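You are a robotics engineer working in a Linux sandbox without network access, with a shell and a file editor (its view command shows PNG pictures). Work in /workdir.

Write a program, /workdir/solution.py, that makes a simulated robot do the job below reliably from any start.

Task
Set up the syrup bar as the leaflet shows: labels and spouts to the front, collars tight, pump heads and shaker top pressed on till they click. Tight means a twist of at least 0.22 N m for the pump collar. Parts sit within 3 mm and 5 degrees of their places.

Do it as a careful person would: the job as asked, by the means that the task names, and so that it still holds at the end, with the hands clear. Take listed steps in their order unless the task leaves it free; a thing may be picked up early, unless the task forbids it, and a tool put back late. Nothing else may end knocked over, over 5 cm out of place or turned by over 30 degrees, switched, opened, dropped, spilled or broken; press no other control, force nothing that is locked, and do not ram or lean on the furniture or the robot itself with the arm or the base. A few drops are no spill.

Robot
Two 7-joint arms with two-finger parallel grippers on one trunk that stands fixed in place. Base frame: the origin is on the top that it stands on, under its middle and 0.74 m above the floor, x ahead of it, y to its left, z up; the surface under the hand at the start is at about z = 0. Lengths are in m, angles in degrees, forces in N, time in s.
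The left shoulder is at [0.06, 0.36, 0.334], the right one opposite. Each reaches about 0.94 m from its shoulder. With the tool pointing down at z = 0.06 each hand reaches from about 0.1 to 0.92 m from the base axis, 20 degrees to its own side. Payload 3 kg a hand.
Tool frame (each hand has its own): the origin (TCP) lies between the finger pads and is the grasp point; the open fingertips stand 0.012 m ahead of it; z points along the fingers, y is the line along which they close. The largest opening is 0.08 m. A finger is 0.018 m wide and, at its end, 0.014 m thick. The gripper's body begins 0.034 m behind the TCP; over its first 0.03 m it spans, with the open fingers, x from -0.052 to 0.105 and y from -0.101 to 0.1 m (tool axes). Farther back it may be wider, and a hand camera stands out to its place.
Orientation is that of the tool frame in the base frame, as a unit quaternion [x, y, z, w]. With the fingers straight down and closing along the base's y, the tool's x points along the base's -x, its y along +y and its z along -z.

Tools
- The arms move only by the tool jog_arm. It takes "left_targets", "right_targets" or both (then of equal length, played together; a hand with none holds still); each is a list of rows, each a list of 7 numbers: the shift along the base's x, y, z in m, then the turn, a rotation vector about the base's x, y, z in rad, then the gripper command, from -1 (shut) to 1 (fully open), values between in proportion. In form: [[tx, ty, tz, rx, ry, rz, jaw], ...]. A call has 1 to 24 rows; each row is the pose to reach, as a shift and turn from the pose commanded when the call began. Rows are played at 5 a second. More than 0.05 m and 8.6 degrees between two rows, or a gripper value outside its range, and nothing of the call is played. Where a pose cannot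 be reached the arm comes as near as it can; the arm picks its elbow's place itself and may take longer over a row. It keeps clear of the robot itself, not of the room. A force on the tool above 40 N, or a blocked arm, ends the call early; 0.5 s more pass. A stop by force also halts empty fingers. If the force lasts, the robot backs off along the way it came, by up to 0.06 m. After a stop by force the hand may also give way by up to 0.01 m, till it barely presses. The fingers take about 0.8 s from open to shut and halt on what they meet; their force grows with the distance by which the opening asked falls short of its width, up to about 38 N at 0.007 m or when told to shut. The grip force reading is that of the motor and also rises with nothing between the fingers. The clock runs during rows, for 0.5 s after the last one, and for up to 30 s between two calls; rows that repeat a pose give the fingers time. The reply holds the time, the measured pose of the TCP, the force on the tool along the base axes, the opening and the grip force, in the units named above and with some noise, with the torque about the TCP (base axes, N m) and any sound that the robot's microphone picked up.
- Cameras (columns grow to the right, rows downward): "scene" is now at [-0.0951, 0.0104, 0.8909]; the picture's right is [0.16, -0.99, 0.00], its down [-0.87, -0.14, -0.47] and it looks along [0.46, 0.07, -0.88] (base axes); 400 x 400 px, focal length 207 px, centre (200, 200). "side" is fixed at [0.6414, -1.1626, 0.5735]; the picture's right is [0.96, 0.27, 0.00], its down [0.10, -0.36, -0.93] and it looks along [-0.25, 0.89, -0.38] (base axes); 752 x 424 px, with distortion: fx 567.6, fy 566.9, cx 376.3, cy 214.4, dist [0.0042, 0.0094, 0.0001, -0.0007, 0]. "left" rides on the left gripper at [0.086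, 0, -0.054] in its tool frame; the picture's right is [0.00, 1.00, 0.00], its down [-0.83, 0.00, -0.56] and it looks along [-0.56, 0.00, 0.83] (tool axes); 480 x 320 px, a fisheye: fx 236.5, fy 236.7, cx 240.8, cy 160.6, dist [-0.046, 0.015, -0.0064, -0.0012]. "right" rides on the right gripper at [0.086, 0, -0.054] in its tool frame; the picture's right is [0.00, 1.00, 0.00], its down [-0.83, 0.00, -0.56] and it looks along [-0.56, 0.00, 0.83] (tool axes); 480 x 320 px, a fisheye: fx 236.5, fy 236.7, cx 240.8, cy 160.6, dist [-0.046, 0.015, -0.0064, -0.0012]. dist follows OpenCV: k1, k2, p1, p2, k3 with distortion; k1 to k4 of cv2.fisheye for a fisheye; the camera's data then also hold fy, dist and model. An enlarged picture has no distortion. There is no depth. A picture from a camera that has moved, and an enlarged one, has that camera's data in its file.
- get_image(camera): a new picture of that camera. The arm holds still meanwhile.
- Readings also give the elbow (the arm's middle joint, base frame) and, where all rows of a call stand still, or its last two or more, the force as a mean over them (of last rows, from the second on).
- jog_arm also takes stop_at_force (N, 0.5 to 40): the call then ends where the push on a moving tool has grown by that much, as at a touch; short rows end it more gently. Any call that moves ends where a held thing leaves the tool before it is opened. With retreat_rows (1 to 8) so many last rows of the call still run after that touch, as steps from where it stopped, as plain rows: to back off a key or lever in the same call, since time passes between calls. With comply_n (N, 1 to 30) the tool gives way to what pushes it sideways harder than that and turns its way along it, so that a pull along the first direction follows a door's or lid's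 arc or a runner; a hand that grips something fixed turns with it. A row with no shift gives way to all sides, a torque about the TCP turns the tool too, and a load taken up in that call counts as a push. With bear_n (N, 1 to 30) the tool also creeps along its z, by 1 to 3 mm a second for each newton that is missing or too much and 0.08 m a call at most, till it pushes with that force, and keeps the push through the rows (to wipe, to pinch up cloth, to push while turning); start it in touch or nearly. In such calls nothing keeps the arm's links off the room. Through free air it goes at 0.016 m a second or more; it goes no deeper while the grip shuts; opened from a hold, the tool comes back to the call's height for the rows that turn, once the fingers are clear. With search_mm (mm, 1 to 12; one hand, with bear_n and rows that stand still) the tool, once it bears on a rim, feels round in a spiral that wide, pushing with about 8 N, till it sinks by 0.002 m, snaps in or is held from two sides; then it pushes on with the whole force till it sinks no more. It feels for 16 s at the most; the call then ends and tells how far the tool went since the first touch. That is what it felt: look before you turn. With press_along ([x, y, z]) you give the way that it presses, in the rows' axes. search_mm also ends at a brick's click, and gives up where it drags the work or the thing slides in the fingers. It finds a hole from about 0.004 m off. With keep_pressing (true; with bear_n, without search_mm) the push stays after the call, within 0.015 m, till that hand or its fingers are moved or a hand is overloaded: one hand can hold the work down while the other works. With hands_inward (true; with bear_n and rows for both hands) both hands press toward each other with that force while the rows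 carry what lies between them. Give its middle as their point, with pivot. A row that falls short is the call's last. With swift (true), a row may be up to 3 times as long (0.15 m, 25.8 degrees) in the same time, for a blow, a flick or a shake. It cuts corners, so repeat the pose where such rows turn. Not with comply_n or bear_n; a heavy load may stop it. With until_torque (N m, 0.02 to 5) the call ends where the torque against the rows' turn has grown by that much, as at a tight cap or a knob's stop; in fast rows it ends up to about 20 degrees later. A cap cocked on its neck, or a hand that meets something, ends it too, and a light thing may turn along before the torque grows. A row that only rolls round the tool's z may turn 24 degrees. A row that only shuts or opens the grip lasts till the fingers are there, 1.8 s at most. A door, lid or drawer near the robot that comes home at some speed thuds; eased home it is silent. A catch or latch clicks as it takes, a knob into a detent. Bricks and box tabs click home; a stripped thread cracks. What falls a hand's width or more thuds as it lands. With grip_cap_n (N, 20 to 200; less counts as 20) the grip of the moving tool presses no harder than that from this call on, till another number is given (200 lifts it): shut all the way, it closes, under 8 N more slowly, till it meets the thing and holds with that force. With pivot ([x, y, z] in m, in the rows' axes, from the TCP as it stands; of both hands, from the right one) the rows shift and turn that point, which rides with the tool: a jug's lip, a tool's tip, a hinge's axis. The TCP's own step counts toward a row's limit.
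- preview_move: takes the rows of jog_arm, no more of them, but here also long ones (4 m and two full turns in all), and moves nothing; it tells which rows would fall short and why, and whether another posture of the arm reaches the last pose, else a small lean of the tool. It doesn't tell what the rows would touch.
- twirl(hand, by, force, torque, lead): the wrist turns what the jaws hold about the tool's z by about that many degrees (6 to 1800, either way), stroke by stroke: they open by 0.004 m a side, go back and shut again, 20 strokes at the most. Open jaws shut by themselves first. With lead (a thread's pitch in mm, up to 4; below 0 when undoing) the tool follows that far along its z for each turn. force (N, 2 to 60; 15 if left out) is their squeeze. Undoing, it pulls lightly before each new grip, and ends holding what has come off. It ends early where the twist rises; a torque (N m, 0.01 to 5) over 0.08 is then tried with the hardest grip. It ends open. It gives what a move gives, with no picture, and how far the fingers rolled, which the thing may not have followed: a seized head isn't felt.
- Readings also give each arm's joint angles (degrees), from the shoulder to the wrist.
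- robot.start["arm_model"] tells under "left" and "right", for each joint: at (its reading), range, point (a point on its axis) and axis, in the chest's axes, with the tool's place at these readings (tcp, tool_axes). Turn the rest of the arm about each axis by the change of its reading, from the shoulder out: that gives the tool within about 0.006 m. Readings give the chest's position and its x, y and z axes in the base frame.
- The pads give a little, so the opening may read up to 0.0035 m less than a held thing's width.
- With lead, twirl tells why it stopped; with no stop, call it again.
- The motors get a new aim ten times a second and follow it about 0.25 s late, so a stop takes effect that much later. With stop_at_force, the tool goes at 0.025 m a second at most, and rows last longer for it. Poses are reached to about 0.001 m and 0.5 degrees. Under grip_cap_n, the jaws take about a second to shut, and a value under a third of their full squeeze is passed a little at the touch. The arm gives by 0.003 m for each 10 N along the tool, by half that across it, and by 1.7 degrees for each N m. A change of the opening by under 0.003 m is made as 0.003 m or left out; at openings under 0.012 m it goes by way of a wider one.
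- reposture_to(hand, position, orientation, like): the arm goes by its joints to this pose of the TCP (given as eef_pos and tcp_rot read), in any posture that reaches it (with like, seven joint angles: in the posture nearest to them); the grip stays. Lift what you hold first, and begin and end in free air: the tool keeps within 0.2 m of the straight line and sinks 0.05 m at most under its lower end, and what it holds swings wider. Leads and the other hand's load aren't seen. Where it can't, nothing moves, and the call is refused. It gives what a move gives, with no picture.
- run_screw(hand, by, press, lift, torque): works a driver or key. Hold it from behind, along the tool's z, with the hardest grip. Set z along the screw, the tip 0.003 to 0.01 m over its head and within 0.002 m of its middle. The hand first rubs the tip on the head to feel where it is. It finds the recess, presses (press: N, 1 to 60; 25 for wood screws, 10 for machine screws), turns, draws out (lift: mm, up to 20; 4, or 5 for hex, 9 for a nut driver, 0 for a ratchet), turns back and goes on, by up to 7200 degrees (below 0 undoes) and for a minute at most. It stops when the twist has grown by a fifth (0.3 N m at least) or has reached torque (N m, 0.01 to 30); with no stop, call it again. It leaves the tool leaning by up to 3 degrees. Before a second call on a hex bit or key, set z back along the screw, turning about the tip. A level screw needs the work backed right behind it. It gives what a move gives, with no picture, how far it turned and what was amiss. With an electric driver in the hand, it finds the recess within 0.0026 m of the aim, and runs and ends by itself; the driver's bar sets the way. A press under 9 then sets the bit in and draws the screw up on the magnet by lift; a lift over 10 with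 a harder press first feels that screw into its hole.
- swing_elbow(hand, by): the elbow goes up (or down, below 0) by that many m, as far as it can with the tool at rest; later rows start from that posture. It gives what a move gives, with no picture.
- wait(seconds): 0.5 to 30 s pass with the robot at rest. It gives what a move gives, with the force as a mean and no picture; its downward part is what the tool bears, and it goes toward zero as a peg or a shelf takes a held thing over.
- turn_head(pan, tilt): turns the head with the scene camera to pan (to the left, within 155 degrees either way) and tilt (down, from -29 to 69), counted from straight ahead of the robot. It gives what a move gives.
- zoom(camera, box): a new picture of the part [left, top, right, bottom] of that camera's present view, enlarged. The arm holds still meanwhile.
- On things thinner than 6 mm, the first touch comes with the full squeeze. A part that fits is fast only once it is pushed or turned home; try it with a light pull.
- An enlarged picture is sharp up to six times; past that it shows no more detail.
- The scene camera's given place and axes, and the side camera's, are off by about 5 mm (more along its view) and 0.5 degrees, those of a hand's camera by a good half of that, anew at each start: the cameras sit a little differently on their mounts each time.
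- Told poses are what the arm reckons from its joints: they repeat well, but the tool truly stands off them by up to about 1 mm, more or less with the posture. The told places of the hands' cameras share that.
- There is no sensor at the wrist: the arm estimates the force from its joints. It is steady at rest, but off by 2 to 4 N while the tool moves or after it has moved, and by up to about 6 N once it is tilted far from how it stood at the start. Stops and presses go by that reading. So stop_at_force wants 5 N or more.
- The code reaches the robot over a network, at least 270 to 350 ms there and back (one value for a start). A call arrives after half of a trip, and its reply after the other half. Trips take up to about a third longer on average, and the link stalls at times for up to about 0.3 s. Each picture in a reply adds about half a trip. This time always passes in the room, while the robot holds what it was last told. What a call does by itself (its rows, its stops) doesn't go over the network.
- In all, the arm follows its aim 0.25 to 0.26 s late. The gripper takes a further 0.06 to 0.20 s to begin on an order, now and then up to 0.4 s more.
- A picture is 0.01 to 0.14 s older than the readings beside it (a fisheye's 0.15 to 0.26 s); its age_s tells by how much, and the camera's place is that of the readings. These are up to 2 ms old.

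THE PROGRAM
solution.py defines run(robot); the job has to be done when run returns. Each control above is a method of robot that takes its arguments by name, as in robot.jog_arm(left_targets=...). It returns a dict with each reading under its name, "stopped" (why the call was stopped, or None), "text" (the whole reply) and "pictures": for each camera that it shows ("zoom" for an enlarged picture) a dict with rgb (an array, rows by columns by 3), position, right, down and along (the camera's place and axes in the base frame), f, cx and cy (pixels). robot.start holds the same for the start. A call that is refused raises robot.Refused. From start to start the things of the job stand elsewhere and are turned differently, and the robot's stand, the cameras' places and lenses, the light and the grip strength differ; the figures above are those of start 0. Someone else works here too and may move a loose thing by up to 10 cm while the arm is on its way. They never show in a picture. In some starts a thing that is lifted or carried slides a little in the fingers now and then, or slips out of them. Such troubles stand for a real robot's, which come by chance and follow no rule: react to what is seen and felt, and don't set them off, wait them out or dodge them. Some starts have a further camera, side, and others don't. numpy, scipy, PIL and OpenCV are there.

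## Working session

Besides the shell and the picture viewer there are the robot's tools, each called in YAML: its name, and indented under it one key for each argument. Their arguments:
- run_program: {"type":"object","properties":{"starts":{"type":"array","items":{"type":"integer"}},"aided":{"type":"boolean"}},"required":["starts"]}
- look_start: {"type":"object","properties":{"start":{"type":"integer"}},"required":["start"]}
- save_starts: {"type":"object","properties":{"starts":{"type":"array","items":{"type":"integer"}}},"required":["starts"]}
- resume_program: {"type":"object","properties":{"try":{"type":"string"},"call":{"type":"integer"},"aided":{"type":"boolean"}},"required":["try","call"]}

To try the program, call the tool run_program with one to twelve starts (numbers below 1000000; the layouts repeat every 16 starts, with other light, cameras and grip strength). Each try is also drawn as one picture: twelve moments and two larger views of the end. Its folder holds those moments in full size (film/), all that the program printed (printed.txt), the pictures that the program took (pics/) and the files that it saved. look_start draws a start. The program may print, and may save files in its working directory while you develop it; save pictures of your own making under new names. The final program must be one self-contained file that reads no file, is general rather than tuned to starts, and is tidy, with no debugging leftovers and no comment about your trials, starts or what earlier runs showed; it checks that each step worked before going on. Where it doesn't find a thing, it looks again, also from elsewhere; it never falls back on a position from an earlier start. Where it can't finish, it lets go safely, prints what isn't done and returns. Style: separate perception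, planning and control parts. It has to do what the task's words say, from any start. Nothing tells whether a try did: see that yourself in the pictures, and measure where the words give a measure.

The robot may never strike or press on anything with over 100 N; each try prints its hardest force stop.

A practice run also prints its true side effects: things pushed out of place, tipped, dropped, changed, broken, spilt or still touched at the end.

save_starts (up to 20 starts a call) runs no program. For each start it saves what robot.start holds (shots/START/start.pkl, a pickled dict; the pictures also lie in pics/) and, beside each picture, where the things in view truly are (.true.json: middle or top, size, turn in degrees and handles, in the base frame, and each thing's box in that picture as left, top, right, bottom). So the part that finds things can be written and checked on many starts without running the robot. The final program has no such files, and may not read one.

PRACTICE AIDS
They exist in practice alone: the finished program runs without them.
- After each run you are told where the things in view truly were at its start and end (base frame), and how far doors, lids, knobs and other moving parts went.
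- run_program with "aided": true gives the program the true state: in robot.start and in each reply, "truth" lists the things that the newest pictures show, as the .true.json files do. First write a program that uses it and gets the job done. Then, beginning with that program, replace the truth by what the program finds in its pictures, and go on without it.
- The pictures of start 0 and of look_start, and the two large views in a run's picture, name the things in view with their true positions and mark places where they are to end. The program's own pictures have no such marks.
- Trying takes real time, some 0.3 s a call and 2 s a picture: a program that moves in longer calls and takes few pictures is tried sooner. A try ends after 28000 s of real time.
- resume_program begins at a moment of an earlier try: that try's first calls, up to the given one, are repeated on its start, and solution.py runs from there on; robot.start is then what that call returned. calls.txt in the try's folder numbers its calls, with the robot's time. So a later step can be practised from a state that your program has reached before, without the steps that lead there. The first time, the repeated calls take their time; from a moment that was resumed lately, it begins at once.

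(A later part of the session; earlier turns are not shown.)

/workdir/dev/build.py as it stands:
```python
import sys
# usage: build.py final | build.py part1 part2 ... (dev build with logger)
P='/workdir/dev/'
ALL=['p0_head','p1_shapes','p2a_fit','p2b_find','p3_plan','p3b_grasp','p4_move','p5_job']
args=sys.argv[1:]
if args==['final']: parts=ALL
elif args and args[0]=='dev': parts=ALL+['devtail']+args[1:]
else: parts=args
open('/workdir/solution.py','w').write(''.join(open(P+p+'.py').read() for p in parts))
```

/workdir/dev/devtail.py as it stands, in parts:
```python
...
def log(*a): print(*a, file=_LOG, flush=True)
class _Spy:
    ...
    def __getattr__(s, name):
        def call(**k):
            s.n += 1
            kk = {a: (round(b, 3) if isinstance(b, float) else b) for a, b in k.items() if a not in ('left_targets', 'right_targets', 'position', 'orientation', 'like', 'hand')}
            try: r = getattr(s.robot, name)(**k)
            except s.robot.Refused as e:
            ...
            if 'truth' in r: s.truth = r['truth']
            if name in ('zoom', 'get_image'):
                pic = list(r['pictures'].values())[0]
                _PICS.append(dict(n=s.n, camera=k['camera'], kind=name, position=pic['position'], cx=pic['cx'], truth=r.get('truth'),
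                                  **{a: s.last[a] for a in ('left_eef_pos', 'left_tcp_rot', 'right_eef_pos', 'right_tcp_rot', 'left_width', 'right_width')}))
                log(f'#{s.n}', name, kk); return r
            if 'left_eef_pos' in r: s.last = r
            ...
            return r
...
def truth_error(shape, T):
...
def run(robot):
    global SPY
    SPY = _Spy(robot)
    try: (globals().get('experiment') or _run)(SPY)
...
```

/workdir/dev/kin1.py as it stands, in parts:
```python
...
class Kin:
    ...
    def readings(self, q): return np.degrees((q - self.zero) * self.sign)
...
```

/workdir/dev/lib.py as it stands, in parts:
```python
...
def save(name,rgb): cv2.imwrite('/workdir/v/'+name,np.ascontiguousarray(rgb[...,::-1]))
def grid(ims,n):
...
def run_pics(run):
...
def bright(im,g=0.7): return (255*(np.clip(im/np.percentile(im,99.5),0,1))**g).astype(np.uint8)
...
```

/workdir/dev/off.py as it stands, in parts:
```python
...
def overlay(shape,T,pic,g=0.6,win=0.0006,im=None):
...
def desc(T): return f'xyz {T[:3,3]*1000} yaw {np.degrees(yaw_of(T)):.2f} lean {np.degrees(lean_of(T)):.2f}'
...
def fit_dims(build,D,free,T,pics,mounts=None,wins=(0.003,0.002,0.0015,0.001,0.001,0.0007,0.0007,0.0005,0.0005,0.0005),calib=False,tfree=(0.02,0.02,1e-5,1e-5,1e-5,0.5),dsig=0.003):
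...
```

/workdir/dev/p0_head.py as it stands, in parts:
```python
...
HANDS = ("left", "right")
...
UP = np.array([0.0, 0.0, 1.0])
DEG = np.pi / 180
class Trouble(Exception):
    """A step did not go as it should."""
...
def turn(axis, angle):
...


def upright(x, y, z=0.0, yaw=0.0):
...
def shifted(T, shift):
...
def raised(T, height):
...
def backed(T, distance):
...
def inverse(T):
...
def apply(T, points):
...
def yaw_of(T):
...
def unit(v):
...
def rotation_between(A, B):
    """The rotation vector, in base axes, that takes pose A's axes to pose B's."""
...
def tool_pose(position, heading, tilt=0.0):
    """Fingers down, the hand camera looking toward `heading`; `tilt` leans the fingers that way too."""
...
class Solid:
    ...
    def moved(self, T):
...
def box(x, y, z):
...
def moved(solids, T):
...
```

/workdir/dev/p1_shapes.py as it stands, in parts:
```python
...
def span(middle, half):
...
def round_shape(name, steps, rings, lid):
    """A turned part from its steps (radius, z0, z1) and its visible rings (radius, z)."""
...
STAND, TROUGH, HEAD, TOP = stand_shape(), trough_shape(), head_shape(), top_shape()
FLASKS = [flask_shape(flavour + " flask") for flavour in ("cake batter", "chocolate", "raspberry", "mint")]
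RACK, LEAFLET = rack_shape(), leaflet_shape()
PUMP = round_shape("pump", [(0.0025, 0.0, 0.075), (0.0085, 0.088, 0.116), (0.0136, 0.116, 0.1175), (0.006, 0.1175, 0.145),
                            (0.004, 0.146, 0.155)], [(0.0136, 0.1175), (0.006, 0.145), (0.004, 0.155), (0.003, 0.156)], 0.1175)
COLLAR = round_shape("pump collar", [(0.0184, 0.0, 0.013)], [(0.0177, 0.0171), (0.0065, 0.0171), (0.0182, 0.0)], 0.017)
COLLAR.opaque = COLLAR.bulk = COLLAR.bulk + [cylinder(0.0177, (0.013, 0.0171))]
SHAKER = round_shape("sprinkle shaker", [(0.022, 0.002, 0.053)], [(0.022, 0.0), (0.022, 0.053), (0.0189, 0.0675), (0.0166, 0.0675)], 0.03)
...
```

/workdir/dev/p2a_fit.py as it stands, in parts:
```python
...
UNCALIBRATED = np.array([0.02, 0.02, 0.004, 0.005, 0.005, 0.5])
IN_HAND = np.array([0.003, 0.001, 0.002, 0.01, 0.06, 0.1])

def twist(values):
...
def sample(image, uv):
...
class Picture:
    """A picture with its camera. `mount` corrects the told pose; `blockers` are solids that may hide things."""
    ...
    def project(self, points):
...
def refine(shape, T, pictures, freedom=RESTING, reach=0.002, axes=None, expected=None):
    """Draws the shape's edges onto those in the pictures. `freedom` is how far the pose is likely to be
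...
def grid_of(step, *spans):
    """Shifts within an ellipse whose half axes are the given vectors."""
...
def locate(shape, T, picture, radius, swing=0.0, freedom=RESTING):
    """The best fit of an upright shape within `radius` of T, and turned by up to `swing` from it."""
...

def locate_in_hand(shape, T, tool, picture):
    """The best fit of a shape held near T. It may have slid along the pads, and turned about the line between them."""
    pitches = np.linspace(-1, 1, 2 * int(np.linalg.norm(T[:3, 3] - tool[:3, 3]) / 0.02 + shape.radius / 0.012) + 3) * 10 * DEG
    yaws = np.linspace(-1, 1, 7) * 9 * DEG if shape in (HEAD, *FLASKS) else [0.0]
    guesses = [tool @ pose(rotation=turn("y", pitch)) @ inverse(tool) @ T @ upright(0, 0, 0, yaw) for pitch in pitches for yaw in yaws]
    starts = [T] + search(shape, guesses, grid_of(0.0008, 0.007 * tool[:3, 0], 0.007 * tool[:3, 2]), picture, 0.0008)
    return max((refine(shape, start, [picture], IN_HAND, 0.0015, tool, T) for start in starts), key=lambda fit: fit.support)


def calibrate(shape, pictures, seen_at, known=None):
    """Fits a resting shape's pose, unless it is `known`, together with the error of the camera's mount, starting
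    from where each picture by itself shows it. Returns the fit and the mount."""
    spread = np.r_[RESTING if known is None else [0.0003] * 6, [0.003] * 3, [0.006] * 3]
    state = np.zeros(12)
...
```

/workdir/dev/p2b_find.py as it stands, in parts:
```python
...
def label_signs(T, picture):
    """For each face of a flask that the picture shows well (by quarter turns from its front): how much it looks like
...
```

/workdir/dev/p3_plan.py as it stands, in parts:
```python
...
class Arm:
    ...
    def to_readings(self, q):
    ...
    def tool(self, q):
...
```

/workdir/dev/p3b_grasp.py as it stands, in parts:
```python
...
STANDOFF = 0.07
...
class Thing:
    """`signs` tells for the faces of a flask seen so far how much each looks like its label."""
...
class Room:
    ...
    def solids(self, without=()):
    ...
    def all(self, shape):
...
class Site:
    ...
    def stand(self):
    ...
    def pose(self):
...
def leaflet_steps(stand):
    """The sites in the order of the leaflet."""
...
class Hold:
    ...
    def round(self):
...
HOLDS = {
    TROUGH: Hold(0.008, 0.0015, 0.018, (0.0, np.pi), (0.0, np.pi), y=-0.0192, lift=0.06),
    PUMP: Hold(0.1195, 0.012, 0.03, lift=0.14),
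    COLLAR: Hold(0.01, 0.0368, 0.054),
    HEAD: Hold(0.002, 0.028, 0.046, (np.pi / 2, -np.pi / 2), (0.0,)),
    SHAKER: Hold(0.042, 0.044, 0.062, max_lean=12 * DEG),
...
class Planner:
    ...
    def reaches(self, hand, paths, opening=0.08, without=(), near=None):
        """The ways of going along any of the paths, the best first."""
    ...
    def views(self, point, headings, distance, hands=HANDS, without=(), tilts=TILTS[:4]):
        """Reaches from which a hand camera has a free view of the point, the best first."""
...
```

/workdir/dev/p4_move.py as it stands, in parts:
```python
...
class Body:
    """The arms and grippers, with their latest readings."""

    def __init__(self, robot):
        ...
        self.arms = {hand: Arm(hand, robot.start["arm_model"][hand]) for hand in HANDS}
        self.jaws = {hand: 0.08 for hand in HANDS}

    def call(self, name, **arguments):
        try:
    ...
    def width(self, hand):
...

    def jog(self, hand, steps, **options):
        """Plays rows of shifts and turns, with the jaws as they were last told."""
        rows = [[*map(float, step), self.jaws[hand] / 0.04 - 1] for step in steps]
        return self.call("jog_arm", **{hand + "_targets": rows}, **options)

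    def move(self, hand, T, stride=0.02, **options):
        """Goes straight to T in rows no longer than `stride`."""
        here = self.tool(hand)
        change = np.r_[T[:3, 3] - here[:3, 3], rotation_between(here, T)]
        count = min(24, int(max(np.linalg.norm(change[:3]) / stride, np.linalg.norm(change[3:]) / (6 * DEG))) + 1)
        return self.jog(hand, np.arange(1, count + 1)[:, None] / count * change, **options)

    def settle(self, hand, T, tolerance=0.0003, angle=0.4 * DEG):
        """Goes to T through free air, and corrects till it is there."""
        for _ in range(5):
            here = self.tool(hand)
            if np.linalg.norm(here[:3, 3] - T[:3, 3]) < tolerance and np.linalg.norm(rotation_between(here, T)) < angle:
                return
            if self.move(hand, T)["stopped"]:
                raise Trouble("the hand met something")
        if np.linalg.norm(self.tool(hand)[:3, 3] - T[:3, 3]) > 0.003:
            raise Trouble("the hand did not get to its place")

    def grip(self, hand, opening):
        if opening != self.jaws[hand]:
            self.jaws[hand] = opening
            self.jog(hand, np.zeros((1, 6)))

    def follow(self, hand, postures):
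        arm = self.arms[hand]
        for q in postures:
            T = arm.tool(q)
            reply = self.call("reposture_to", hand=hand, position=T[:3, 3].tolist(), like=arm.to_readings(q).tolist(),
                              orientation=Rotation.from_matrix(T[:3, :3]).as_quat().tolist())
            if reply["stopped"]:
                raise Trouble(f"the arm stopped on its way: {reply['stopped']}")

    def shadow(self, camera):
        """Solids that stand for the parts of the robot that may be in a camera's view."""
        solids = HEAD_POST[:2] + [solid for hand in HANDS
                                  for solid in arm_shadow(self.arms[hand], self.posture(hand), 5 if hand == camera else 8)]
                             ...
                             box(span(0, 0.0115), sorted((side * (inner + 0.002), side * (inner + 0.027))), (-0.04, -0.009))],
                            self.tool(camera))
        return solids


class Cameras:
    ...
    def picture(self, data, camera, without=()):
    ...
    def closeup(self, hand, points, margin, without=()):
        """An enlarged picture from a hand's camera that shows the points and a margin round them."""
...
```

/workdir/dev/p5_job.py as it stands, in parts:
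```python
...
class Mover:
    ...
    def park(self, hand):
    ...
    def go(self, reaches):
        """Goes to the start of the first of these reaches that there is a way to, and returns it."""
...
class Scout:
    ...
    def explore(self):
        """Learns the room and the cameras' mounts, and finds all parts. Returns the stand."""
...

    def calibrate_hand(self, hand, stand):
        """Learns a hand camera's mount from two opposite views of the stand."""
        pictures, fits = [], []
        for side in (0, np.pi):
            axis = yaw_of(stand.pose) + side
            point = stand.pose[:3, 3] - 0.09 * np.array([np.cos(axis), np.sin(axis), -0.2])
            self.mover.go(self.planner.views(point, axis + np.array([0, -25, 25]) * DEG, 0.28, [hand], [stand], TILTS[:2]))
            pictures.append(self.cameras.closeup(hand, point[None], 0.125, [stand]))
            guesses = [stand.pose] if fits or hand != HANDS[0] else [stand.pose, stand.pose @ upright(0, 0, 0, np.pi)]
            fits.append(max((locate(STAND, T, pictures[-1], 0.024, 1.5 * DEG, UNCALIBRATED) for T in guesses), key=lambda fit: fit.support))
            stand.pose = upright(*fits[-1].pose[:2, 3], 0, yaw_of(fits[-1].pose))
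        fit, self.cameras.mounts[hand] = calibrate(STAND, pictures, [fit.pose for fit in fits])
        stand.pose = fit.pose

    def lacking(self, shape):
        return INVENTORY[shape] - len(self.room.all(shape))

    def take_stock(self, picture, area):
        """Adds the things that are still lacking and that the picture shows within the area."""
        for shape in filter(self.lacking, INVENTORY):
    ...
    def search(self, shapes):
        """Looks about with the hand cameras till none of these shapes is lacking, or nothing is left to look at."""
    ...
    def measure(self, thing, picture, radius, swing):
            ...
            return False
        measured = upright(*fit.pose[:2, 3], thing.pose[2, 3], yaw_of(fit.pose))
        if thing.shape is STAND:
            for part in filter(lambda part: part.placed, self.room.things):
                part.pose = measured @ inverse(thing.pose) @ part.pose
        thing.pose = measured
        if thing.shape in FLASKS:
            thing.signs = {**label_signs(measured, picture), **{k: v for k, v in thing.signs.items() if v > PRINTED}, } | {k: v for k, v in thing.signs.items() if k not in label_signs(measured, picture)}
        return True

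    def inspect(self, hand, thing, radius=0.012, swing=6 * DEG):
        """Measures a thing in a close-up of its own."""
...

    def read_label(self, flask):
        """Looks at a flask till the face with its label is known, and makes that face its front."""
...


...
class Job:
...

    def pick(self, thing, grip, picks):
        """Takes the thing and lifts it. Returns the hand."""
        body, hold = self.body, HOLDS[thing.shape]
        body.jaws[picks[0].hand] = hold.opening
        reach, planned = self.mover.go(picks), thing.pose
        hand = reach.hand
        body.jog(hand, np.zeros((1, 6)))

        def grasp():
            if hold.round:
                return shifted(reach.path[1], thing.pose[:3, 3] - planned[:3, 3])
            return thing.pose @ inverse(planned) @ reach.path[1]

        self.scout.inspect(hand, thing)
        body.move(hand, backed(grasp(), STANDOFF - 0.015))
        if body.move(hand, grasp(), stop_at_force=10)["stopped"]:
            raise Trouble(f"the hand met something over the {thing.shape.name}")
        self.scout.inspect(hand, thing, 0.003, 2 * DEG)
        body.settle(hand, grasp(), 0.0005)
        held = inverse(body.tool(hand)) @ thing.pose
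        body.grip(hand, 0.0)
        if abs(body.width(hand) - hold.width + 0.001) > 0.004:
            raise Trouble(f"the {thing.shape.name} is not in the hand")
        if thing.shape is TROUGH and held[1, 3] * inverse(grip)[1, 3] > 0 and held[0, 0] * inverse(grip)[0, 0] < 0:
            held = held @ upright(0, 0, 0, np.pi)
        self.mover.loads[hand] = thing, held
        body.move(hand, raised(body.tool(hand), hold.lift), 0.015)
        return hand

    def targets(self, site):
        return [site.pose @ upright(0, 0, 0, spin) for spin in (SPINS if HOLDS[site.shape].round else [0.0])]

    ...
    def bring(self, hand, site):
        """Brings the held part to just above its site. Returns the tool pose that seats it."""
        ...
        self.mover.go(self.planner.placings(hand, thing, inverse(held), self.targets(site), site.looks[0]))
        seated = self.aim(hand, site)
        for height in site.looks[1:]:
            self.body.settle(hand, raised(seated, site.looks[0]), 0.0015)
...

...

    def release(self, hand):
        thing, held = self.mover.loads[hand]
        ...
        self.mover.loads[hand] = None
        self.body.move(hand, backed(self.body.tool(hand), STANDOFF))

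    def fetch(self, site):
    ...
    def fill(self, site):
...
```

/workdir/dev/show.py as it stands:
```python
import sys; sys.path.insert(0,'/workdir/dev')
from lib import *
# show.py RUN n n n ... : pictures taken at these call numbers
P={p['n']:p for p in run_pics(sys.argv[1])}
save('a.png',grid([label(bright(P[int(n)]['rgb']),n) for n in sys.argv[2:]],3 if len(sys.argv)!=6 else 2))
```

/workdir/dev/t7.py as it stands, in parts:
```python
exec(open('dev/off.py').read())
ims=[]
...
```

View /workdir/v/a.png

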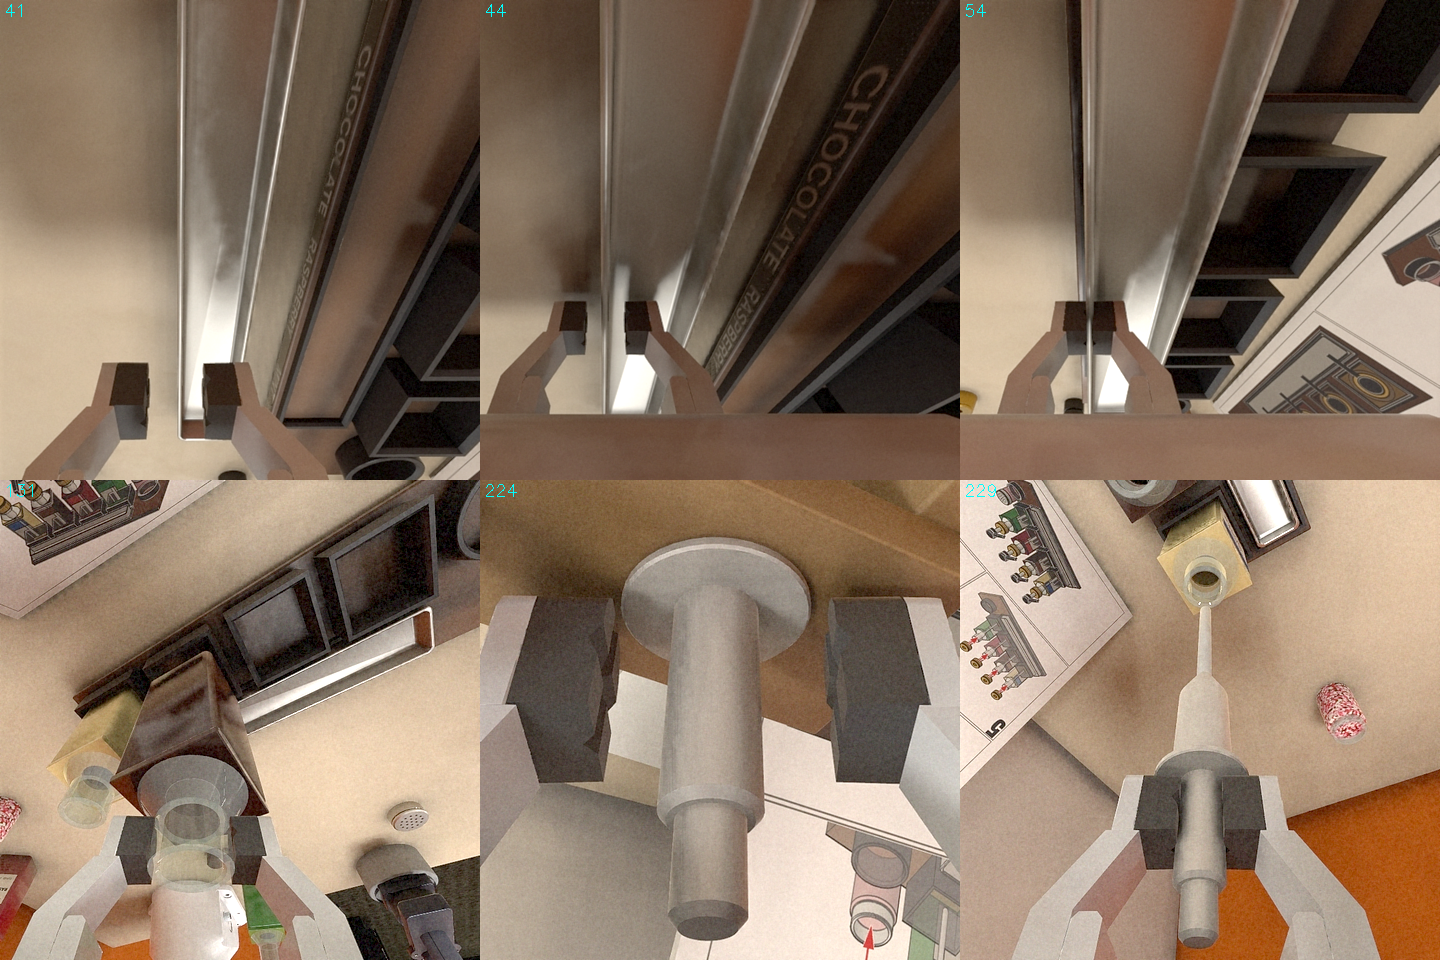

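```bash
cd /workdir; cat >> dev/devtail.py <<'E'
_SHAPES = {s.name: s for s in [STAND, TROUGH, HEAD, TOP, RACK, LEAFLET, PUMP, COLLAR, SHAKER] + FLASKS}
def checkpoint(job, tag=''):
    th = job.room.things; ix = lambda t: None if t is None else th.index(t)
    d = dict(things=[{**vars(t), 'shape': t.shape.name} for t in th], area=job.room.area, sites=[ix(s.thing) for s in job.sites], mounts=job.scout.cameras.mounts,
             jaws=job.body.jaws, loads={h: l and (ix(l[0]), l[1]) for h, l in job.mover.loads.items()}, unseen=job.scout.unseen, start=_START, last={k: v for k, v in job.body.readings.items() if k != 'pictures'})
    _pickle.dump(d, open(f'cp_{SPY.n}.pkl', 'wb')); log('CHECKPOINT', SPY.n, tag, 'cpu', round(_time.process_time()), 'real', round(_time.time() - _T0))
def restore(robot, path):
    global _START
    d = _pickle.load(open(path, 'rb')); robot.start = _START = d['start']; robot.n = int(path.split('_')[-1][:-4]); robot.last = d['last']
    job = Job(robot); job.body.readings = d['last']; job.body.jaws = d['jaws']; job.room.area = d['area']; job.scout.cameras.mounts = d['mounts']; job.scout.unseen = d['unseen']
    for t in d['things']:
        job.room.things.append(Thing(_SHAPES[t['shape']], t['pose'])); vars(job.room.things[-1]).update({k: v for k, v in t.items() if k != 'shape'})
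    th = job.room.things; job.sites = leaflet_steps(job.room.all(STAND)[0])
    for s, i in zip(job.sites, d['sites']): s.thing = None if i is None else th[i]
    job.mover.loads = {h: l and (th[l[0]], l[1]) for h, l in d['loads'].items()}
    return job
E
python3 - <<'E'
s=open('/workdir/dev/devtail.py').read()
s=s.replace("    global SPY\n    SPY = _Spy(robot)","    global SPY, _START\n    SPY = _Spy(robot); _START = dict(robot.start)")
open('/workdir/dev/devtail.py','w').write(s)
E
cat > dev/x3.py <<'E'

def experiment(robot):
    job = Job(robot); body = job.body; h = 'right'; rng = np.random.default_rng(0); out = []
    job.room.unknown_height = .15
    job.mover.park('left'); job.mover.go(job.planner.reaches(h, [[tool_pose((0.43, -0.05, 0.22), 0.5)]]))
    for mode in ('one', 'hold3', 'slow', 'wait', 'force'):
        cmd = np.zeros(3); rec = []
        for k in range(14):
            d = rng.normal(size=3) * (0.0005, 0.002, 0.008)[k % 3] - 0.3 * cmd; cmd += d; s = np.r_[d, 0, 0, 0]
            rows = {'one': [s], 'hold3': [s] * 4, 'slow': [s * t for t in (.3, .55, .75, .88, .96, 1)], 'wait': [s], 'force': [s]}[mode]
            body.jog(h, rows, **({'stop_at_force': 15} if mode == 'force' else {}))
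            if mode == 'wait': body.call('wait', seconds=1.5)
            rec.append(body.tool(h)[:3, 3] - cmd)
        rec = np.array(rec); e = (rec - rec.mean(0)) * 1000
        log('RES', mode, 'sd', e.std(0), 'max', np.abs(e).max(0), 'small', e[0::3].std(0), 'mid', e[1::3].std(0), 'big', e[2::3].std(0))
    body.jog(h, [[0, 0.02, 0, 0, 0, 0]]); rec = [body.tool(h)[:3, 3]]
    for k in range(8): body.call('wait', seconds=.5); rec.append(body.tool(h)[:3, 3])
    for k in range(6): body.jog(h, np.zeros((1, 6))); rec.append(body.tool(h)[:3, 3])
    log('RES', ((rec - rec[0]) * 1000).T.round(1).tolist(), repr(body.readings[h + '_tcp_rot']), repr(body.readings[h + '_eef_pos']))
E
python3 dev/build.py dev x3
```

```text
(no output)
```

run_program:
  starts: [0]
  aided: true

```text
start 0: the program ran to its end; ended at 151 s after 101 calls; force stops 0; side effects: none; picture: runs/012_start0/film.png
truly, at the start (base frame, m): syrup stand middle [0.432, 0.036, 0.022], turned -90.0 degrees; drip trough middle [0.323, 0.049, 0.01], turned -90.0 degrees; cake batter syrup flask middle [0.605, 0.294, 0.068], turned 87.0 degrees; pump middle [0.488, -0.254, 0.084], turned -92.0 degrees; chocolate syrup flask middle [0.335, 0.304, 0.068], turned 155.0 degrees; pump middle [0.486, -0.306, 0.084], turned -92.0 degrees; raspberry syrup flask middle [0.313, 0.541, 0.068], turned 54.0 degrees; pump middle [0.485, -0.358, 0.084], turned -92.0 degrees; mint syrup flask middle [0.101, 0.201, 0.068], turned -18.0 degrees; pump middle [0.483, -0.41, 0.084], turned -92.0 degrees; sprinkle shaker middle [0.418, 0.443, 0.034], turned -180.0 degrees; pump collar middle [0.208, -0.178, 0.009], turned -122.0 degrees; pump head middle [0.353, -0.217, 0.011], turned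 -10.0 degrees; pump collar middle [0.258, -0.303, 0.009], turned -68.0 degrees; pump head middle [0.384, -0.378, 0.011], turned 140.0 degrees; pump collar middle [0.179, -0.299, 0.009], turned -75.0 degrees
truly, at the end (base frame, m): syrup stand middle [0.432, 0.036, 0.022], turned -90.0 degrees; drip trough middle [0.323, 0.049, 0.01], turned -90.0 degrees; cake batter syrup flask middle [0.605, 0.294, 0.068], turned 87.0 degrees; pump middle [0.488, -0.254, 0.084], turned -92.0 degrees; chocolate syrup flask middle [0.335, 0.304, 0.068], turned 155.0 degrees; pump middle [0.486, -0.306, 0.084], turned -92.0 degrees; raspberry syrup flask middle [0.313, 0.541, 0.068], turned 54.0 degrees; pump middle [0.485, -0.358, 0.084], turned -92.0 degrees; mint syrup flask middle [0.101, 0.201, 0.068], turned -18.0 degrees; pump middle [0.483, -0.41, 0.084], turned -92.0 degrees; sprinkle shaker middle [0.418, 0.443, 0.034], turned -180.0 degrees; pump collar middle [0.208, -0.178, 0.009], turned -122.0 degrees; pump head middle [0.353, -0.217, 0.011], turned -10.0 degrees; pump collar middle [0.258, -0.303, 0.009], turned -68.0 degrees; pump head middle [0.384, -0.378, 0.011], turned 140.0 degrees; pump collar middle [0.179, -0.299, 0.009], turned -75.0 degrees
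```

```bash
cd /workdir; grep -E "RES|Error" runs/012_start0/log.txt; export OMP_NUM_THREADS=1 OPENBLAS_NUM_THREADS=1; cat > dev/t11.py <<'E'
exec(open('dev/off.py').read())
P={p['n']:p for p in run_pics('011_start0')}
M=twist(np.r_[.002,.00258,.00296,np.radians([.09,.12,-.07])])
tool=lambda d:pose(d['right_eef_pos'],Rotation.from_quat(d['right_tcp_rot']).as_matrix())
p0=Picture(P[224],'right',M); f=locate(PUMP,upright(.4884,-.2527,.006),p0,.003); held=inverse(tool(P[224]))@f.pose
p=Picture(P[229],'right',M); T=tool(P[229])@held
# unrolled side profile: sample plane through the axis facing the camera
e=unit(np.cross(UP,p.eye-T[:3,3])); zs=np.arange(.16,-.012,-.0002); us=np.arange(-.02,.02,.0002)
pts=T[:3,3]+zs[:,None,None]*T[:3,2]+us[None,:,None]*e
im=np.ascontiguousarray(sample(bright(p.rgb,1.2),p.project(pts)))
for z in np.arange(0,.16,.01): v=int((.16-z)/.0002); cv2.line(im,(0,v),(12,v),(255,0,0)); cv2.putText(im,f'{z*1000:.0f}',(14,v+4),0,.4,(255,0,0))
o=overlay(PUMP,T,p)[60:480,120:360]
save('a.png',grid([im,cv2.resize(o,None,fx=2,fy=2,interpolation=cv2.INTER_CUBIC)],2)); print(held[:3,3], np.degrees(np.arccos(unit(p.eye-apply(T,[[0,0,0],[0,0,.08]]))[:,2])))
E
python3 dev/t11.py
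```

```text
RES one sd [0.24 0.28 0.26] max [0.53 0.71 0.49] small [0.19 0.25 0.26] mid [0.21 0.35 0.3 ] big [0.26 0.15 0.15]
RES hold3 sd [0.24 0.27 0.22] max [0.42 0.5  0.38] small [0.27 0.3  0.1 ] mid [0.19 0.27 0.22] big [0.13 0.19 0.25]
RES slow sd [0.25 0.28 0.2 ] max [0.38 0.62 0.52] small [0.19 0.26 0.04] mid [0.25 0.32 0.23] big [0.3  0.15 0.19]
RES wait sd [0.27 0.24 0.33] max [0.52 0.48 0.8 ] small [0.33 0.22 0.42] mid [0.24 0.17 0.2 ] big [0.16 0.25 0.27]
RES force sd [0.2  0.36 0.28] max [0.39 0.68 0.49] small [0.19 0.22 0.21] mid [0.15 0.49 0.27] big [0.27 0.15 0.26]
RES [[0.0, 0.0, 0.0, 0.0, 0.0, 0.0, 0.0, 0.0, 0.0, 0.0, 0.0, 0.0, 0.0, 0.0, 0.0], [0.0, -0.2, -0.2, -0.2, -0.3, -0.3, -0.2, -0.2, -0.2, -0.3, -0.2, -0.3, -0.2, -0.3, -0.2], [0.0, 0.0, -0.1, 0.0, 0.0, -0.1, 0.0, 0.0, 0.0, 0.0, 0.0, 0.0, 0.0, 0.0, -0.1]] [-0.249, 0.969, -0.001, -0.001] [0.4152, -0.0356, 0.2301]
[-0.   -0.    0.13] [24.3  38.57]
```

View /workdir/v/a.png

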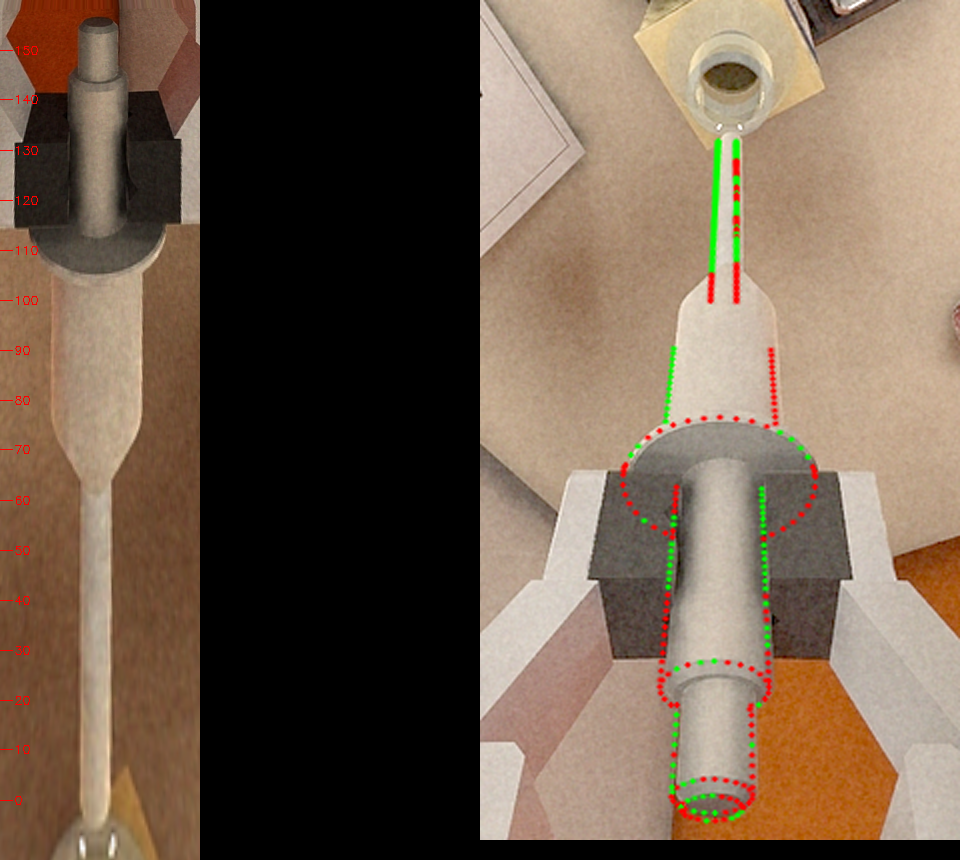

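```bash
cd /workdir; export OMP_NUM_THREADS=1 OPENBLAS_NUM_THREADS=1
cat >> dev/t11.py <<'E'
def build(D): return round_shape("pump", [(D['rt'], 0.001, 0.064), (D['rb'], 0.081, 0.116), (D['rf'], 0.116, D['zf']), (D['rs'], 0.1175, D['zs']), (D['rp'], 0.146, D['zp'])],
   [(D['rt2'],D['zt']),(D['rf'], D['zf']), (D['rs'], D['zs']), (D['rp'], D['zp']), (D['rp2'], D['zp2'])], 0.1175)
D=dict(rt=.0029,rb=.009,rf=.0136,zf=.1175,rs=.006,zs=.145,rp=.004,zp=.155,rp2=.003,zp2=.156,rt2=.0029,zt=0.001)
held[1,3]=0; T=tool(P[229])@held
D,T2,_=fit_dims(build,D,['rt','rb','rs','rp','zt','zs','rf'],T,[p],{'left':M,'right':M},wins=(.0012,.001,.0007,.0005,.0005,.0004,.0004),tfree=(.002,.002,1e-5,.004,.004,1e-5),dsig=.001)
print(desc(inverse(T)@T2))
o=overlay(build(D),T2,p)[60:480,120:360]; o0=overlay(build(D),f.pose,p0)
save('a.png',grid([cv2.resize(o,None,fx=2,fy=2,interpolation=cv2.INTER_CUBIC),cv2.resize(o0,None,fx=1.7,fy=1.7)],2))
E
python3 dev/t11.py
```

```text
[-0.   -0.    0.13] [24.3  38.57]
rt=3.10(0.02) rb=9.11(0.05) rs=5.95(0.04) rp=4.05(0.06) zt=0.55(0.75) zs=144.63(0.14) rf=13.19(0.11) support [0.67]
xyz [ 0.02  0.79 -0.  ] yaw 0.00 lean 0.19
```

View /workdir/v/a.png

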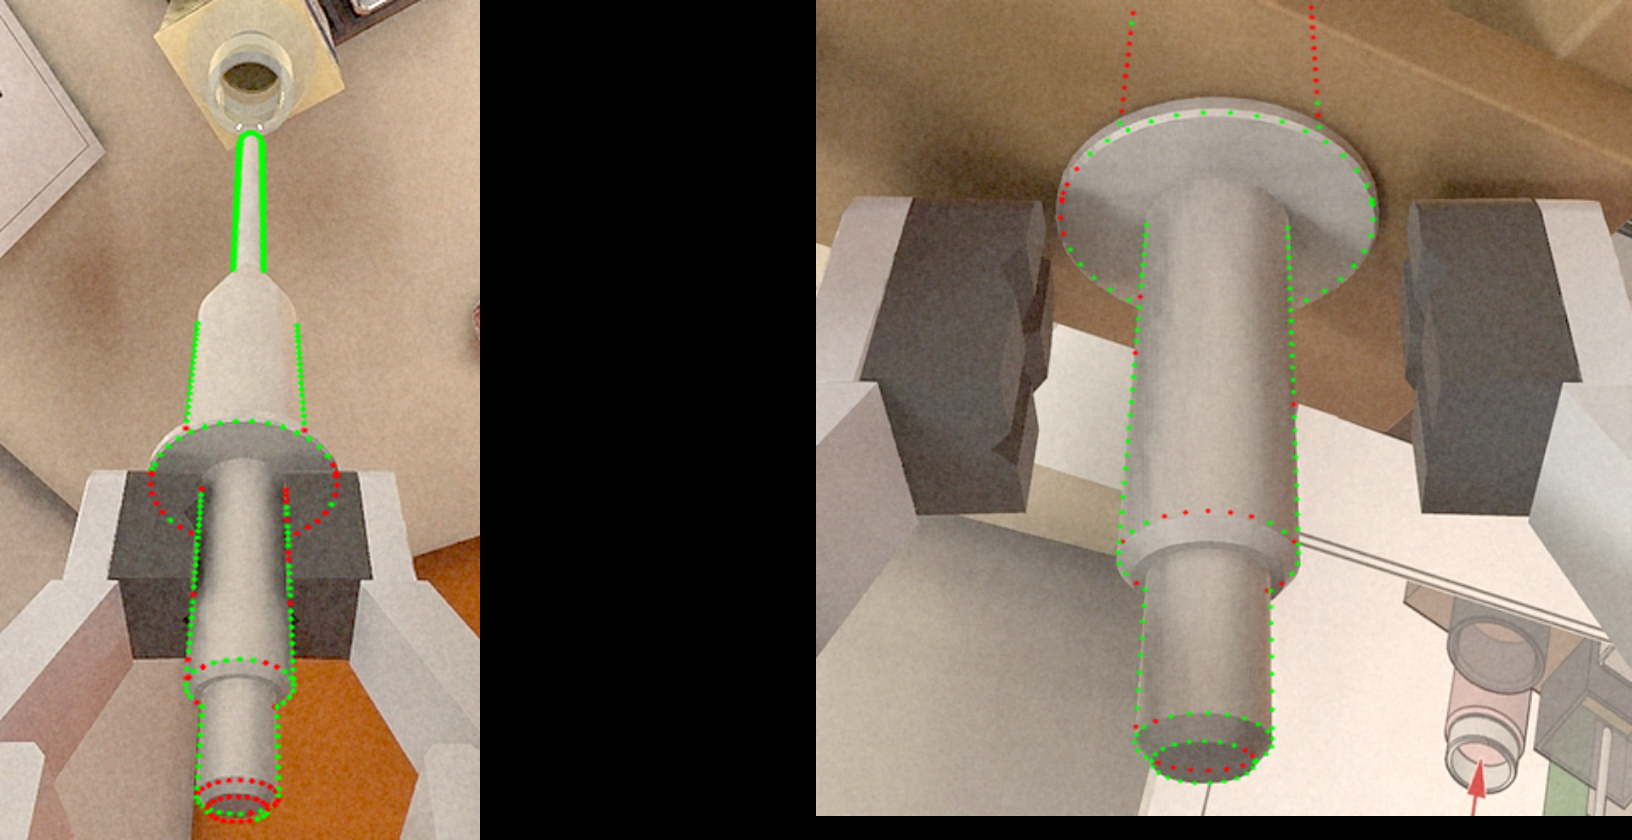

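```bash
cd /workdir; python3 - <<'E'
import re
def sub(path, a, b, count=1):
    s=open(path).read(); assert a in s, (path,a[:60]); open(path,'w').write(s.replace(a,b,count))
def between(path, a, b, new):
    s=open(path).read(); i=s.index(a); j=s.index(b,i) if b else len(s); open(path,'w').write(s[:i]+new+s[j:])
between('dev/p1_shapes.py','PUMP = round_shape','COLLAR = round','''PUMP = round_shape("pump", [(0.003, 0.001, 0.064), (0.009, 0.081, 0.116), (0.0136, 0.116, 0.1175), (0.006, 0.1175, 0.145), (0.004, 0.146, 0.155)],
                   [(0.003, 0.0005), (0.0135, 0.1175), (0.006, 0.1448), (0.004, 0.155), (0.003, 0.156)], 0.1175)
''')
between('dev/p2a_fit.py','def locate_in_hand','def calibrate','''def locate_in_hand(shape, T, tool, picture):
    """The fit of a shape that is held at T, unless one that has slid along the pads, or turned between them, fits better."""
    firm = refine(shape, T, [picture], HELD_FIRM, 0.0012, tool)
    pitches = np.linspace(-1, 1, 2 * int(np.linalg.norm(T[:3, 3] - tool[:3, 3]) / 0.02 + shape.radius / 0.012) + 3) * 10 * DEG
    yaws = np.linspace(-1, 1, 7) * 9 * DEG if shape in (HEAD, *FLASKS) else [0.0]
    guesses = [tool @ pose(rotation=turn("y", pitch)) @ inverse(tool) @ T @ upright(0, 0, 0, yaw) for pitch in pitches for yaw in yaws]
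    starts = [firm.pose] + search(shape, guesses, grid_of(0.0008, 0.007 * tool[:3, 0], 0.007 * tool[:3, 2]), picture, 0.0008)
    slid = max((refine(shape, start, [picture], HELD_LOOSELY, 0.0015, tool, T) for start in starts), key=lambda fit: fit.support)
    log('   firm/slid', round(firm.support, 2), round(slid.support, 2))
    return slid if slid.support > firm.support + 0.06 else firm


''')
sub('dev/p2a_fit.py','IN_HAND = np.array([0.003, 0.001, 0.002, 0.01, 0.06, 0.1])','HELD_FIRM = np.array([0.001, 0.001, 0.0004, 0.007, 0.007, 0.03])\nHELD_LOOSELY = np.array([0.004, 0.001, 0.004, 0.01, 0.08, 0.1])')
P='dev/p4_move.py'
sub(P,'''        self.jaws = {hand: 0.08 for hand in HANDS}
''','''        self.jaws = {hand: 0.08 for hand in HANDS}
        self.aims = {hand: self.tool(hand) for hand in HANDS}
''')
sub(P,'"""The arms and grippers, with their latest readings."""','"""The arms and grippers, with their latest readings, and the poses and openings last asked of them."""')
between(P,'    def jog(self','    def shadow','''    def jog(self, hand, steps, **options):
        """Plays rows of shifts and turns, with the jaws as they were last told."""
        rows = [[*map(float, step), self.jaws[hand] / 0.04 - 1] for step in steps]
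        reply = self.call("jog_arm", **{hand + "_targets": rows}, **options)
        aim, last = self.aims[hand], np.array(rows[-1])
        aim = pose(aim[:3, 3] + last[:3], Rotation.from_rotvec(last[3:6]).as_matrix() @ aim[:3, :3])
        strayed = reply["stopped"] or "bear_n" in options or np.linalg.norm(aim[:3, 3] - self.tool(hand)[:3, 3]) > 0.003
        self.aims[hand] = self.tool(hand) if strayed else aim
        return reply

    def move(self, hand, T, stride=0.02, **options):
        """Goes straight to T in rows no longer than `stride`. Returns whether it got there unhindered."""
        aim = self.aims[hand]
        change = np.r_[T[:3, 3] - aim[:3, 3], rotation_between(aim, T)]
        count = min(24, int(max(np.linalg.norm(change[:3]) / stride, np.linalg.norm(change[3:]) / (7.7 * DEG))) + 1)
        reply = self.jog(hand, np.arange(1, count + 1)[:, None] / count * change, **options)
        return not reply["stopped"] and np.linalg.norm(T[:3, 3] - self.tool(hand)[:3, 3]) < 0.004

    def glide(self, hand, T, stride=0.02, **options):
        """Goes straight to T through what ought to be free air."""
        if not self.move(hand, T, stride, **options):
            raise Trouble("the hand did not get through")

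    def settle(self, hand, T, tolerance=0.0004, angle=0.5 * DEG):
        """Corrects what is left between the tool and T. The joints stick a little, so it goes by halves."""
        for _ in range(5):
            here = self.tool(hand)
            error = np.r_[T[:3, 3] - here[:3, 3], rotation_between(here, T)]
            if np.linalg.norm(error[:3] * [1, 1, 0.4]) < tolerance and np.linalg.norm(error[3:]) < angle:
                return
            self.jog(hand, [0.6 * error])

    def grip(self, hand, opening):
        self.jaws[hand] = opening
        self.jog(hand, np.zeros((1, 6)))

    def follow(self, hand, postures):
        arm = self.arms[hand]
        for q in postures:
            T = arm.tool(q)
            reply = self.call("reposture_to", hand=hand, position=T[:3, 3].tolist(), like=arm.to_readings(q).tolist(),
                              orientation=Rotation.from_matrix(T[:3, :3]).as_quat().tolist())
            self.aims[hand] = self.tool(hand) if reply["stopped"] else T
            if reply["stopped"]:
                raise Trouble(f"the arm stopped on its way: {reply['stopped']}")

''')
sub(P,'''                            self.tool(camera))
''','''                            self.tool(camera))
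        if camera in HANDS:
            solids.append(box(span(0, 0.02), span(0, 0.1), (-0.1, -0.034)).moved(self.tool(camera)))
''')
P='dev/p5_job.py'
between(P,'    def calibrate_hand','    def lacking','''    def calibrate_hand(self, hand, stand):
        """Learns a hand camera's mount from two opposite views of the stand, between which only the wrist turns."""
        above, axis = stand.pose[:3, 3] + 0.2 * UP, yaw_of(stand.pose)
        paths = [[tool_pose(above, first + way * angle) for angle in (0, np.pi / 2, np.pi)]
                 for first in axis + np.radians([0, 180, 20, 160, 200, 340]) for way in (1, -1)]
        path = self.mover.go(self.planner.reaches(hand, paths)).path
        pictures, fits = [], []
        for turns in ([], path[1:]):
            for T in turns:
                self.body.glide(hand, T)
            pictures.append(self.cameras.closeup(hand, apply(self.body.tool(hand), [[-0.06, 0, 0.18]]), 0.125, [stand]))
            guesses = [stand.pose] if fits or hand != HANDS[0] else [stand.pose, stand.pose @ upright(0, 0, 0, np.pi)]
            fits.append(max((locate(STAND, T, pictures[-1], 0.024, 1.5 * DEG, UNCALIBRATED) for T in guesses), key=lambda fit: fit.support))
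            stand.pose = upright(*fits[-1].pose[:2, 3], 0, yaw_of(fits[-1].pose))
        fit, self.cameras.mounts[hand] = calibrate(STAND, pictures, [fit.pose for fit in fits])
        log('   calibrated', hand, [round(f.support, 2) for f in fits + [fit]], truth_error(STAND, fit.pose))
        stand.pose = fit.pose

''')
between(P,'        if thing.shape in FLASKS:\n            thing.signs','        return True','''        if thing.shape in FLASKS:
            for quarter, sign in label_signs(measured, picture).items():
                thing.signs[quarter] = max(sign, thing.signs.get(quarter, 0))
''')
sub(P,'''        measured = upright(*fit.pose[:2, 3], thing.pose[2, 3], yaw_of(fit.pose))
''','''        measured = upright(*fit.pose[:2, 3], thing.pose[2, 3], yaw_of(fit.pose))
        if thing.shape is TROUGH and abs(picture.pose[:3, 0] @ thing.pose[:3, 0]) < 0.7:
            measured = measured @ upright((inverse(measured) @ thing.pose)[0, 3], 0)
''')
sub(P,'''    def read_label''','''    def look_across(self, trough, hand):
        """Measures the trough from its side, where both its ends show."""
        headings = yaw_of(trough.pose) + np.radians([90, -90, 70, 110, -70, -110])
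        self.inspect(self.mover.go(self.planner.views(trough.pose[:3, 3], headings, 0.24, [hand], [trough])).hand, trough)

    def read_label''')
between(P,'    def pick(self','    def targets','''    def pick(self, thing, grip, picks):
        """Takes the thing and lifts it. Returns the hand."""
        body, hold = self.body, HOLDS[thing.shape]
        hand, planned = picks[0].hand, thing.pose
        if thing.shape is TROUGH:
            self.scout.look_across(thing, hand)
        reach = self.mover.go(picks)
        body.grip(hand, hold.opening)

        def grasp():
            if hold.round:
                return shifted(reach.path[1], thing.pose[:3, 3] - planned[:3, 3])
            return thing.pose @ inverse(planned) @ reach.path[1]

        self.scout.inspect(hand, thing)
        body.glide(hand, backed(grasp(), STANDOFF - 0.02))
        body.glide(hand, grasp(), stop_at_force=10)
        self.scout.inspect(hand, thing, 0.003, 2 * DEG)
        body.settle(hand, grasp(), 0.0006)
        held = inverse(body.tool(hand)) @ thing.pose
        if thing.shape is TROUGH and held[0, 0] * grip[0, 0] < 0:
            held = held @ upright(0, 0, 0, np.pi)
        body.grip(hand, 0.0)
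        if abs(body.width(hand) - hold.width + 0.001) > 0.004:
            raise Trouble(f"the {thing.shape.name} is not in the hand")
        self.mover.loads[hand] = thing, held
        body.glide(hand, raised(body.aims[hand], hold.lift), 0.015)
        return hand

''')
between(P,'        seated = self.aim(hand, site)\n        for height','    def release','''        for height, lower in zip(site.looks, site.looks[1:] + (site.entry + 0.003,)):
            seated = self.aim(hand, site)
            self.body.glide(hand, raised(seated, height))
            self.body.glide(hand, raised(seated, lower), stop_at_force=8)
        self.body.settle(hand, raised(seated, lower), 0.0004, 0.2 * DEG if thing.shape is TROUGH else 0.6 * DEG)
        return seated

    def insert(self, hand, site, seated):
        body = self.body
        left = lambda: body.tool(hand)[2, 3] - seated[2, 3]
        body.move(hand, shifted(body.aims[hand], -(left() + 0.003) * UP), 0.002, stop_at_force=7)
        log('   left', round(left() * 1000, 1), (body.tool(hand)[:2, 3] - seated[:2, 3]) * 1000)
        if left() > 0.0015:
            body.jog(hand, np.zeros((3, 6)), bear_n=10, press_along=[0, 0, -1])
            log('   left', round(left() * 1000, 1), (body.tool(hand)[:2, 3] - seated[:2, 3]) * 1000)
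        if left() > site.entry - 0.004:
            body.jog(hand, np.zeros((3, 6)), bear_n=12, search_mm=4, press_along=[0, 0, -1])
            log('   left', round(left() * 1000, 1), (body.tool(hand)[:2, 3] - seated[:2, 3]) * 1000)

''')
sub(P,"self.body.move(hand, backed(self.body.tool(hand), STANDOFF))","self.body.glide(hand, backed(self.body.tool(hand), STANDOFF))")
sub('dev/devtail.py',"job.body.jaws = d['jaws'];","job.body.jaws = d['jaws']; job.body.aims = d['aims'];")
sub('dev/devtail.py',"jaws=job.body.jaws,","jaws=job.body.jaws, aims=job.body.aims,")
E
cat > dev/x1.py <<'E'

def experiment(robot):
    job = Job(robot)
    job.sites = leaflet_steps(job.scout.explore())
    for c, m in job.scout.cameras.mounts.items(): log(c, m[:3, 3] * 1000, np.degrees(Rotation.from_matrix(m[:3, :3]).as_rotvec()))
    checkpoint(job)
    for site in job.sites[:9]:
        job.fill(site); checkpoint(job)
    site = job.sites[9]
    thing, hand = job.fetch(site); seated = job.bring(hand, site); checkpoint(job)
    job.insert(hand, site, seated); checkpoint(job)
    job.scout.cameras.closeup(hand, site.pose[None, :3, 3], 0.04)
E
python3 dev/build.py dev x1
```

```text
(no output)
```

run_program:
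  starts: [0]
  aided: true

```text
start 0: the program ran to its end; ended at 288 s after 142 calls; force stops 0; side effects: sb berry is still touched; picture: runs/013_start0/film.png
truly, at the start (base frame, m): syrup stand middle [0.432, 0.036, 0.022], turned -90.0 degrees; drip trough middle [0.323, 0.049, 0.01], turned -90.0 degrees; cake batter syrup flask middle [0.605, 0.294, 0.068], turned 87.0 degrees; pump middle [0.488, -0.254, 0.084], turned -92.0 degrees; chocolate syrup flask middle [0.335, 0.304, 0.068], turned 155.0 degrees; pump middle [0.486, -0.306, 0.084], turned -92.0 degrees; raspberry syrup flask middle [0.313, 0.541, 0.068], turned 54.0 degrees; pump middle [0.485, -0.358, 0.084], turned -92.0 degrees; mint syrup flask middle [0.101, 0.201, 0.068], turned -18.0 degrees; pump middle [0.483, -0.41, 0.084], turned -92.0 degrees; sprinkle shaker middle [0.418, 0.443, 0.034], turned -180.0 degrees; pump collar middle [0.208, -0.178, 0.009], turned -122.0 degrees; pump head middle [0.353, -0.217, 0.011], turned -10.0 degrees; pump collar middle [0.258, -0.303, 0.009], turned -68.0 degrees; pump head middle [0.384, -0.378, 0.011], turned 140.0 degrees; pump collar middle [0.179, -0.299, 0.009], turned -75.0 degrees
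truly, at the end (base frame, m): syrup stand middle [0.432, 0.036, 0.022], turned -90.0 degrees; drip trough middle [0.398, 0.073, 0.026], turned -91.0 degrees; cake batter syrup flask middle [0.457, 0.188, 0.084], turned -91.0 degrees; pump middle [0.488, -0.254, 0.084], turned -92.0 degrees; chocolate syrup flask middle [0.458, 0.112, 0.084], turned -90.0 degrees; pump middle [0.486, -0.306, 0.084], turned -92.0 degrees; raspberry syrup flask middle [0.313, 0.541, 0.128], turned 54.0 degrees; pump middle [0.485, -0.358, 0.084], turned -92.0 degrees; mint syrup flask middle [0.101, 0.201, 0.068], turned -18.0 degrees; pump middle [0.483, -0.41, 0.084], turned -92.0 degrees; sprinkle shaker middle [0.418, 0.443, 0.034], turned -180.0 degrees; pump collar middle [0.208, -0.178, 0.009], turned -122.0 degrees; pump head middle [0.353, -0.217, 0.011], turned -10.0 degrees; pump collar middle [0.258, -0.303, 0.009], turned -68.0 degrees; pump head middle [0.384, -0.378, 0.011], turned 140.0 degrees; pump collar middle [0.179, -0.299, 0.009], turned -75.0 degrees
^^^^^^^^^^^^^^^^^^^^^^^^^^^^^^^^^^^^^^^^^^^^^^^^^^^^^^^^^^^^^
  File "solution.py", line 1383, in go
    raise Trouble("there is no way to get there")
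<run_path>.Trouble: there is no way to get there
```

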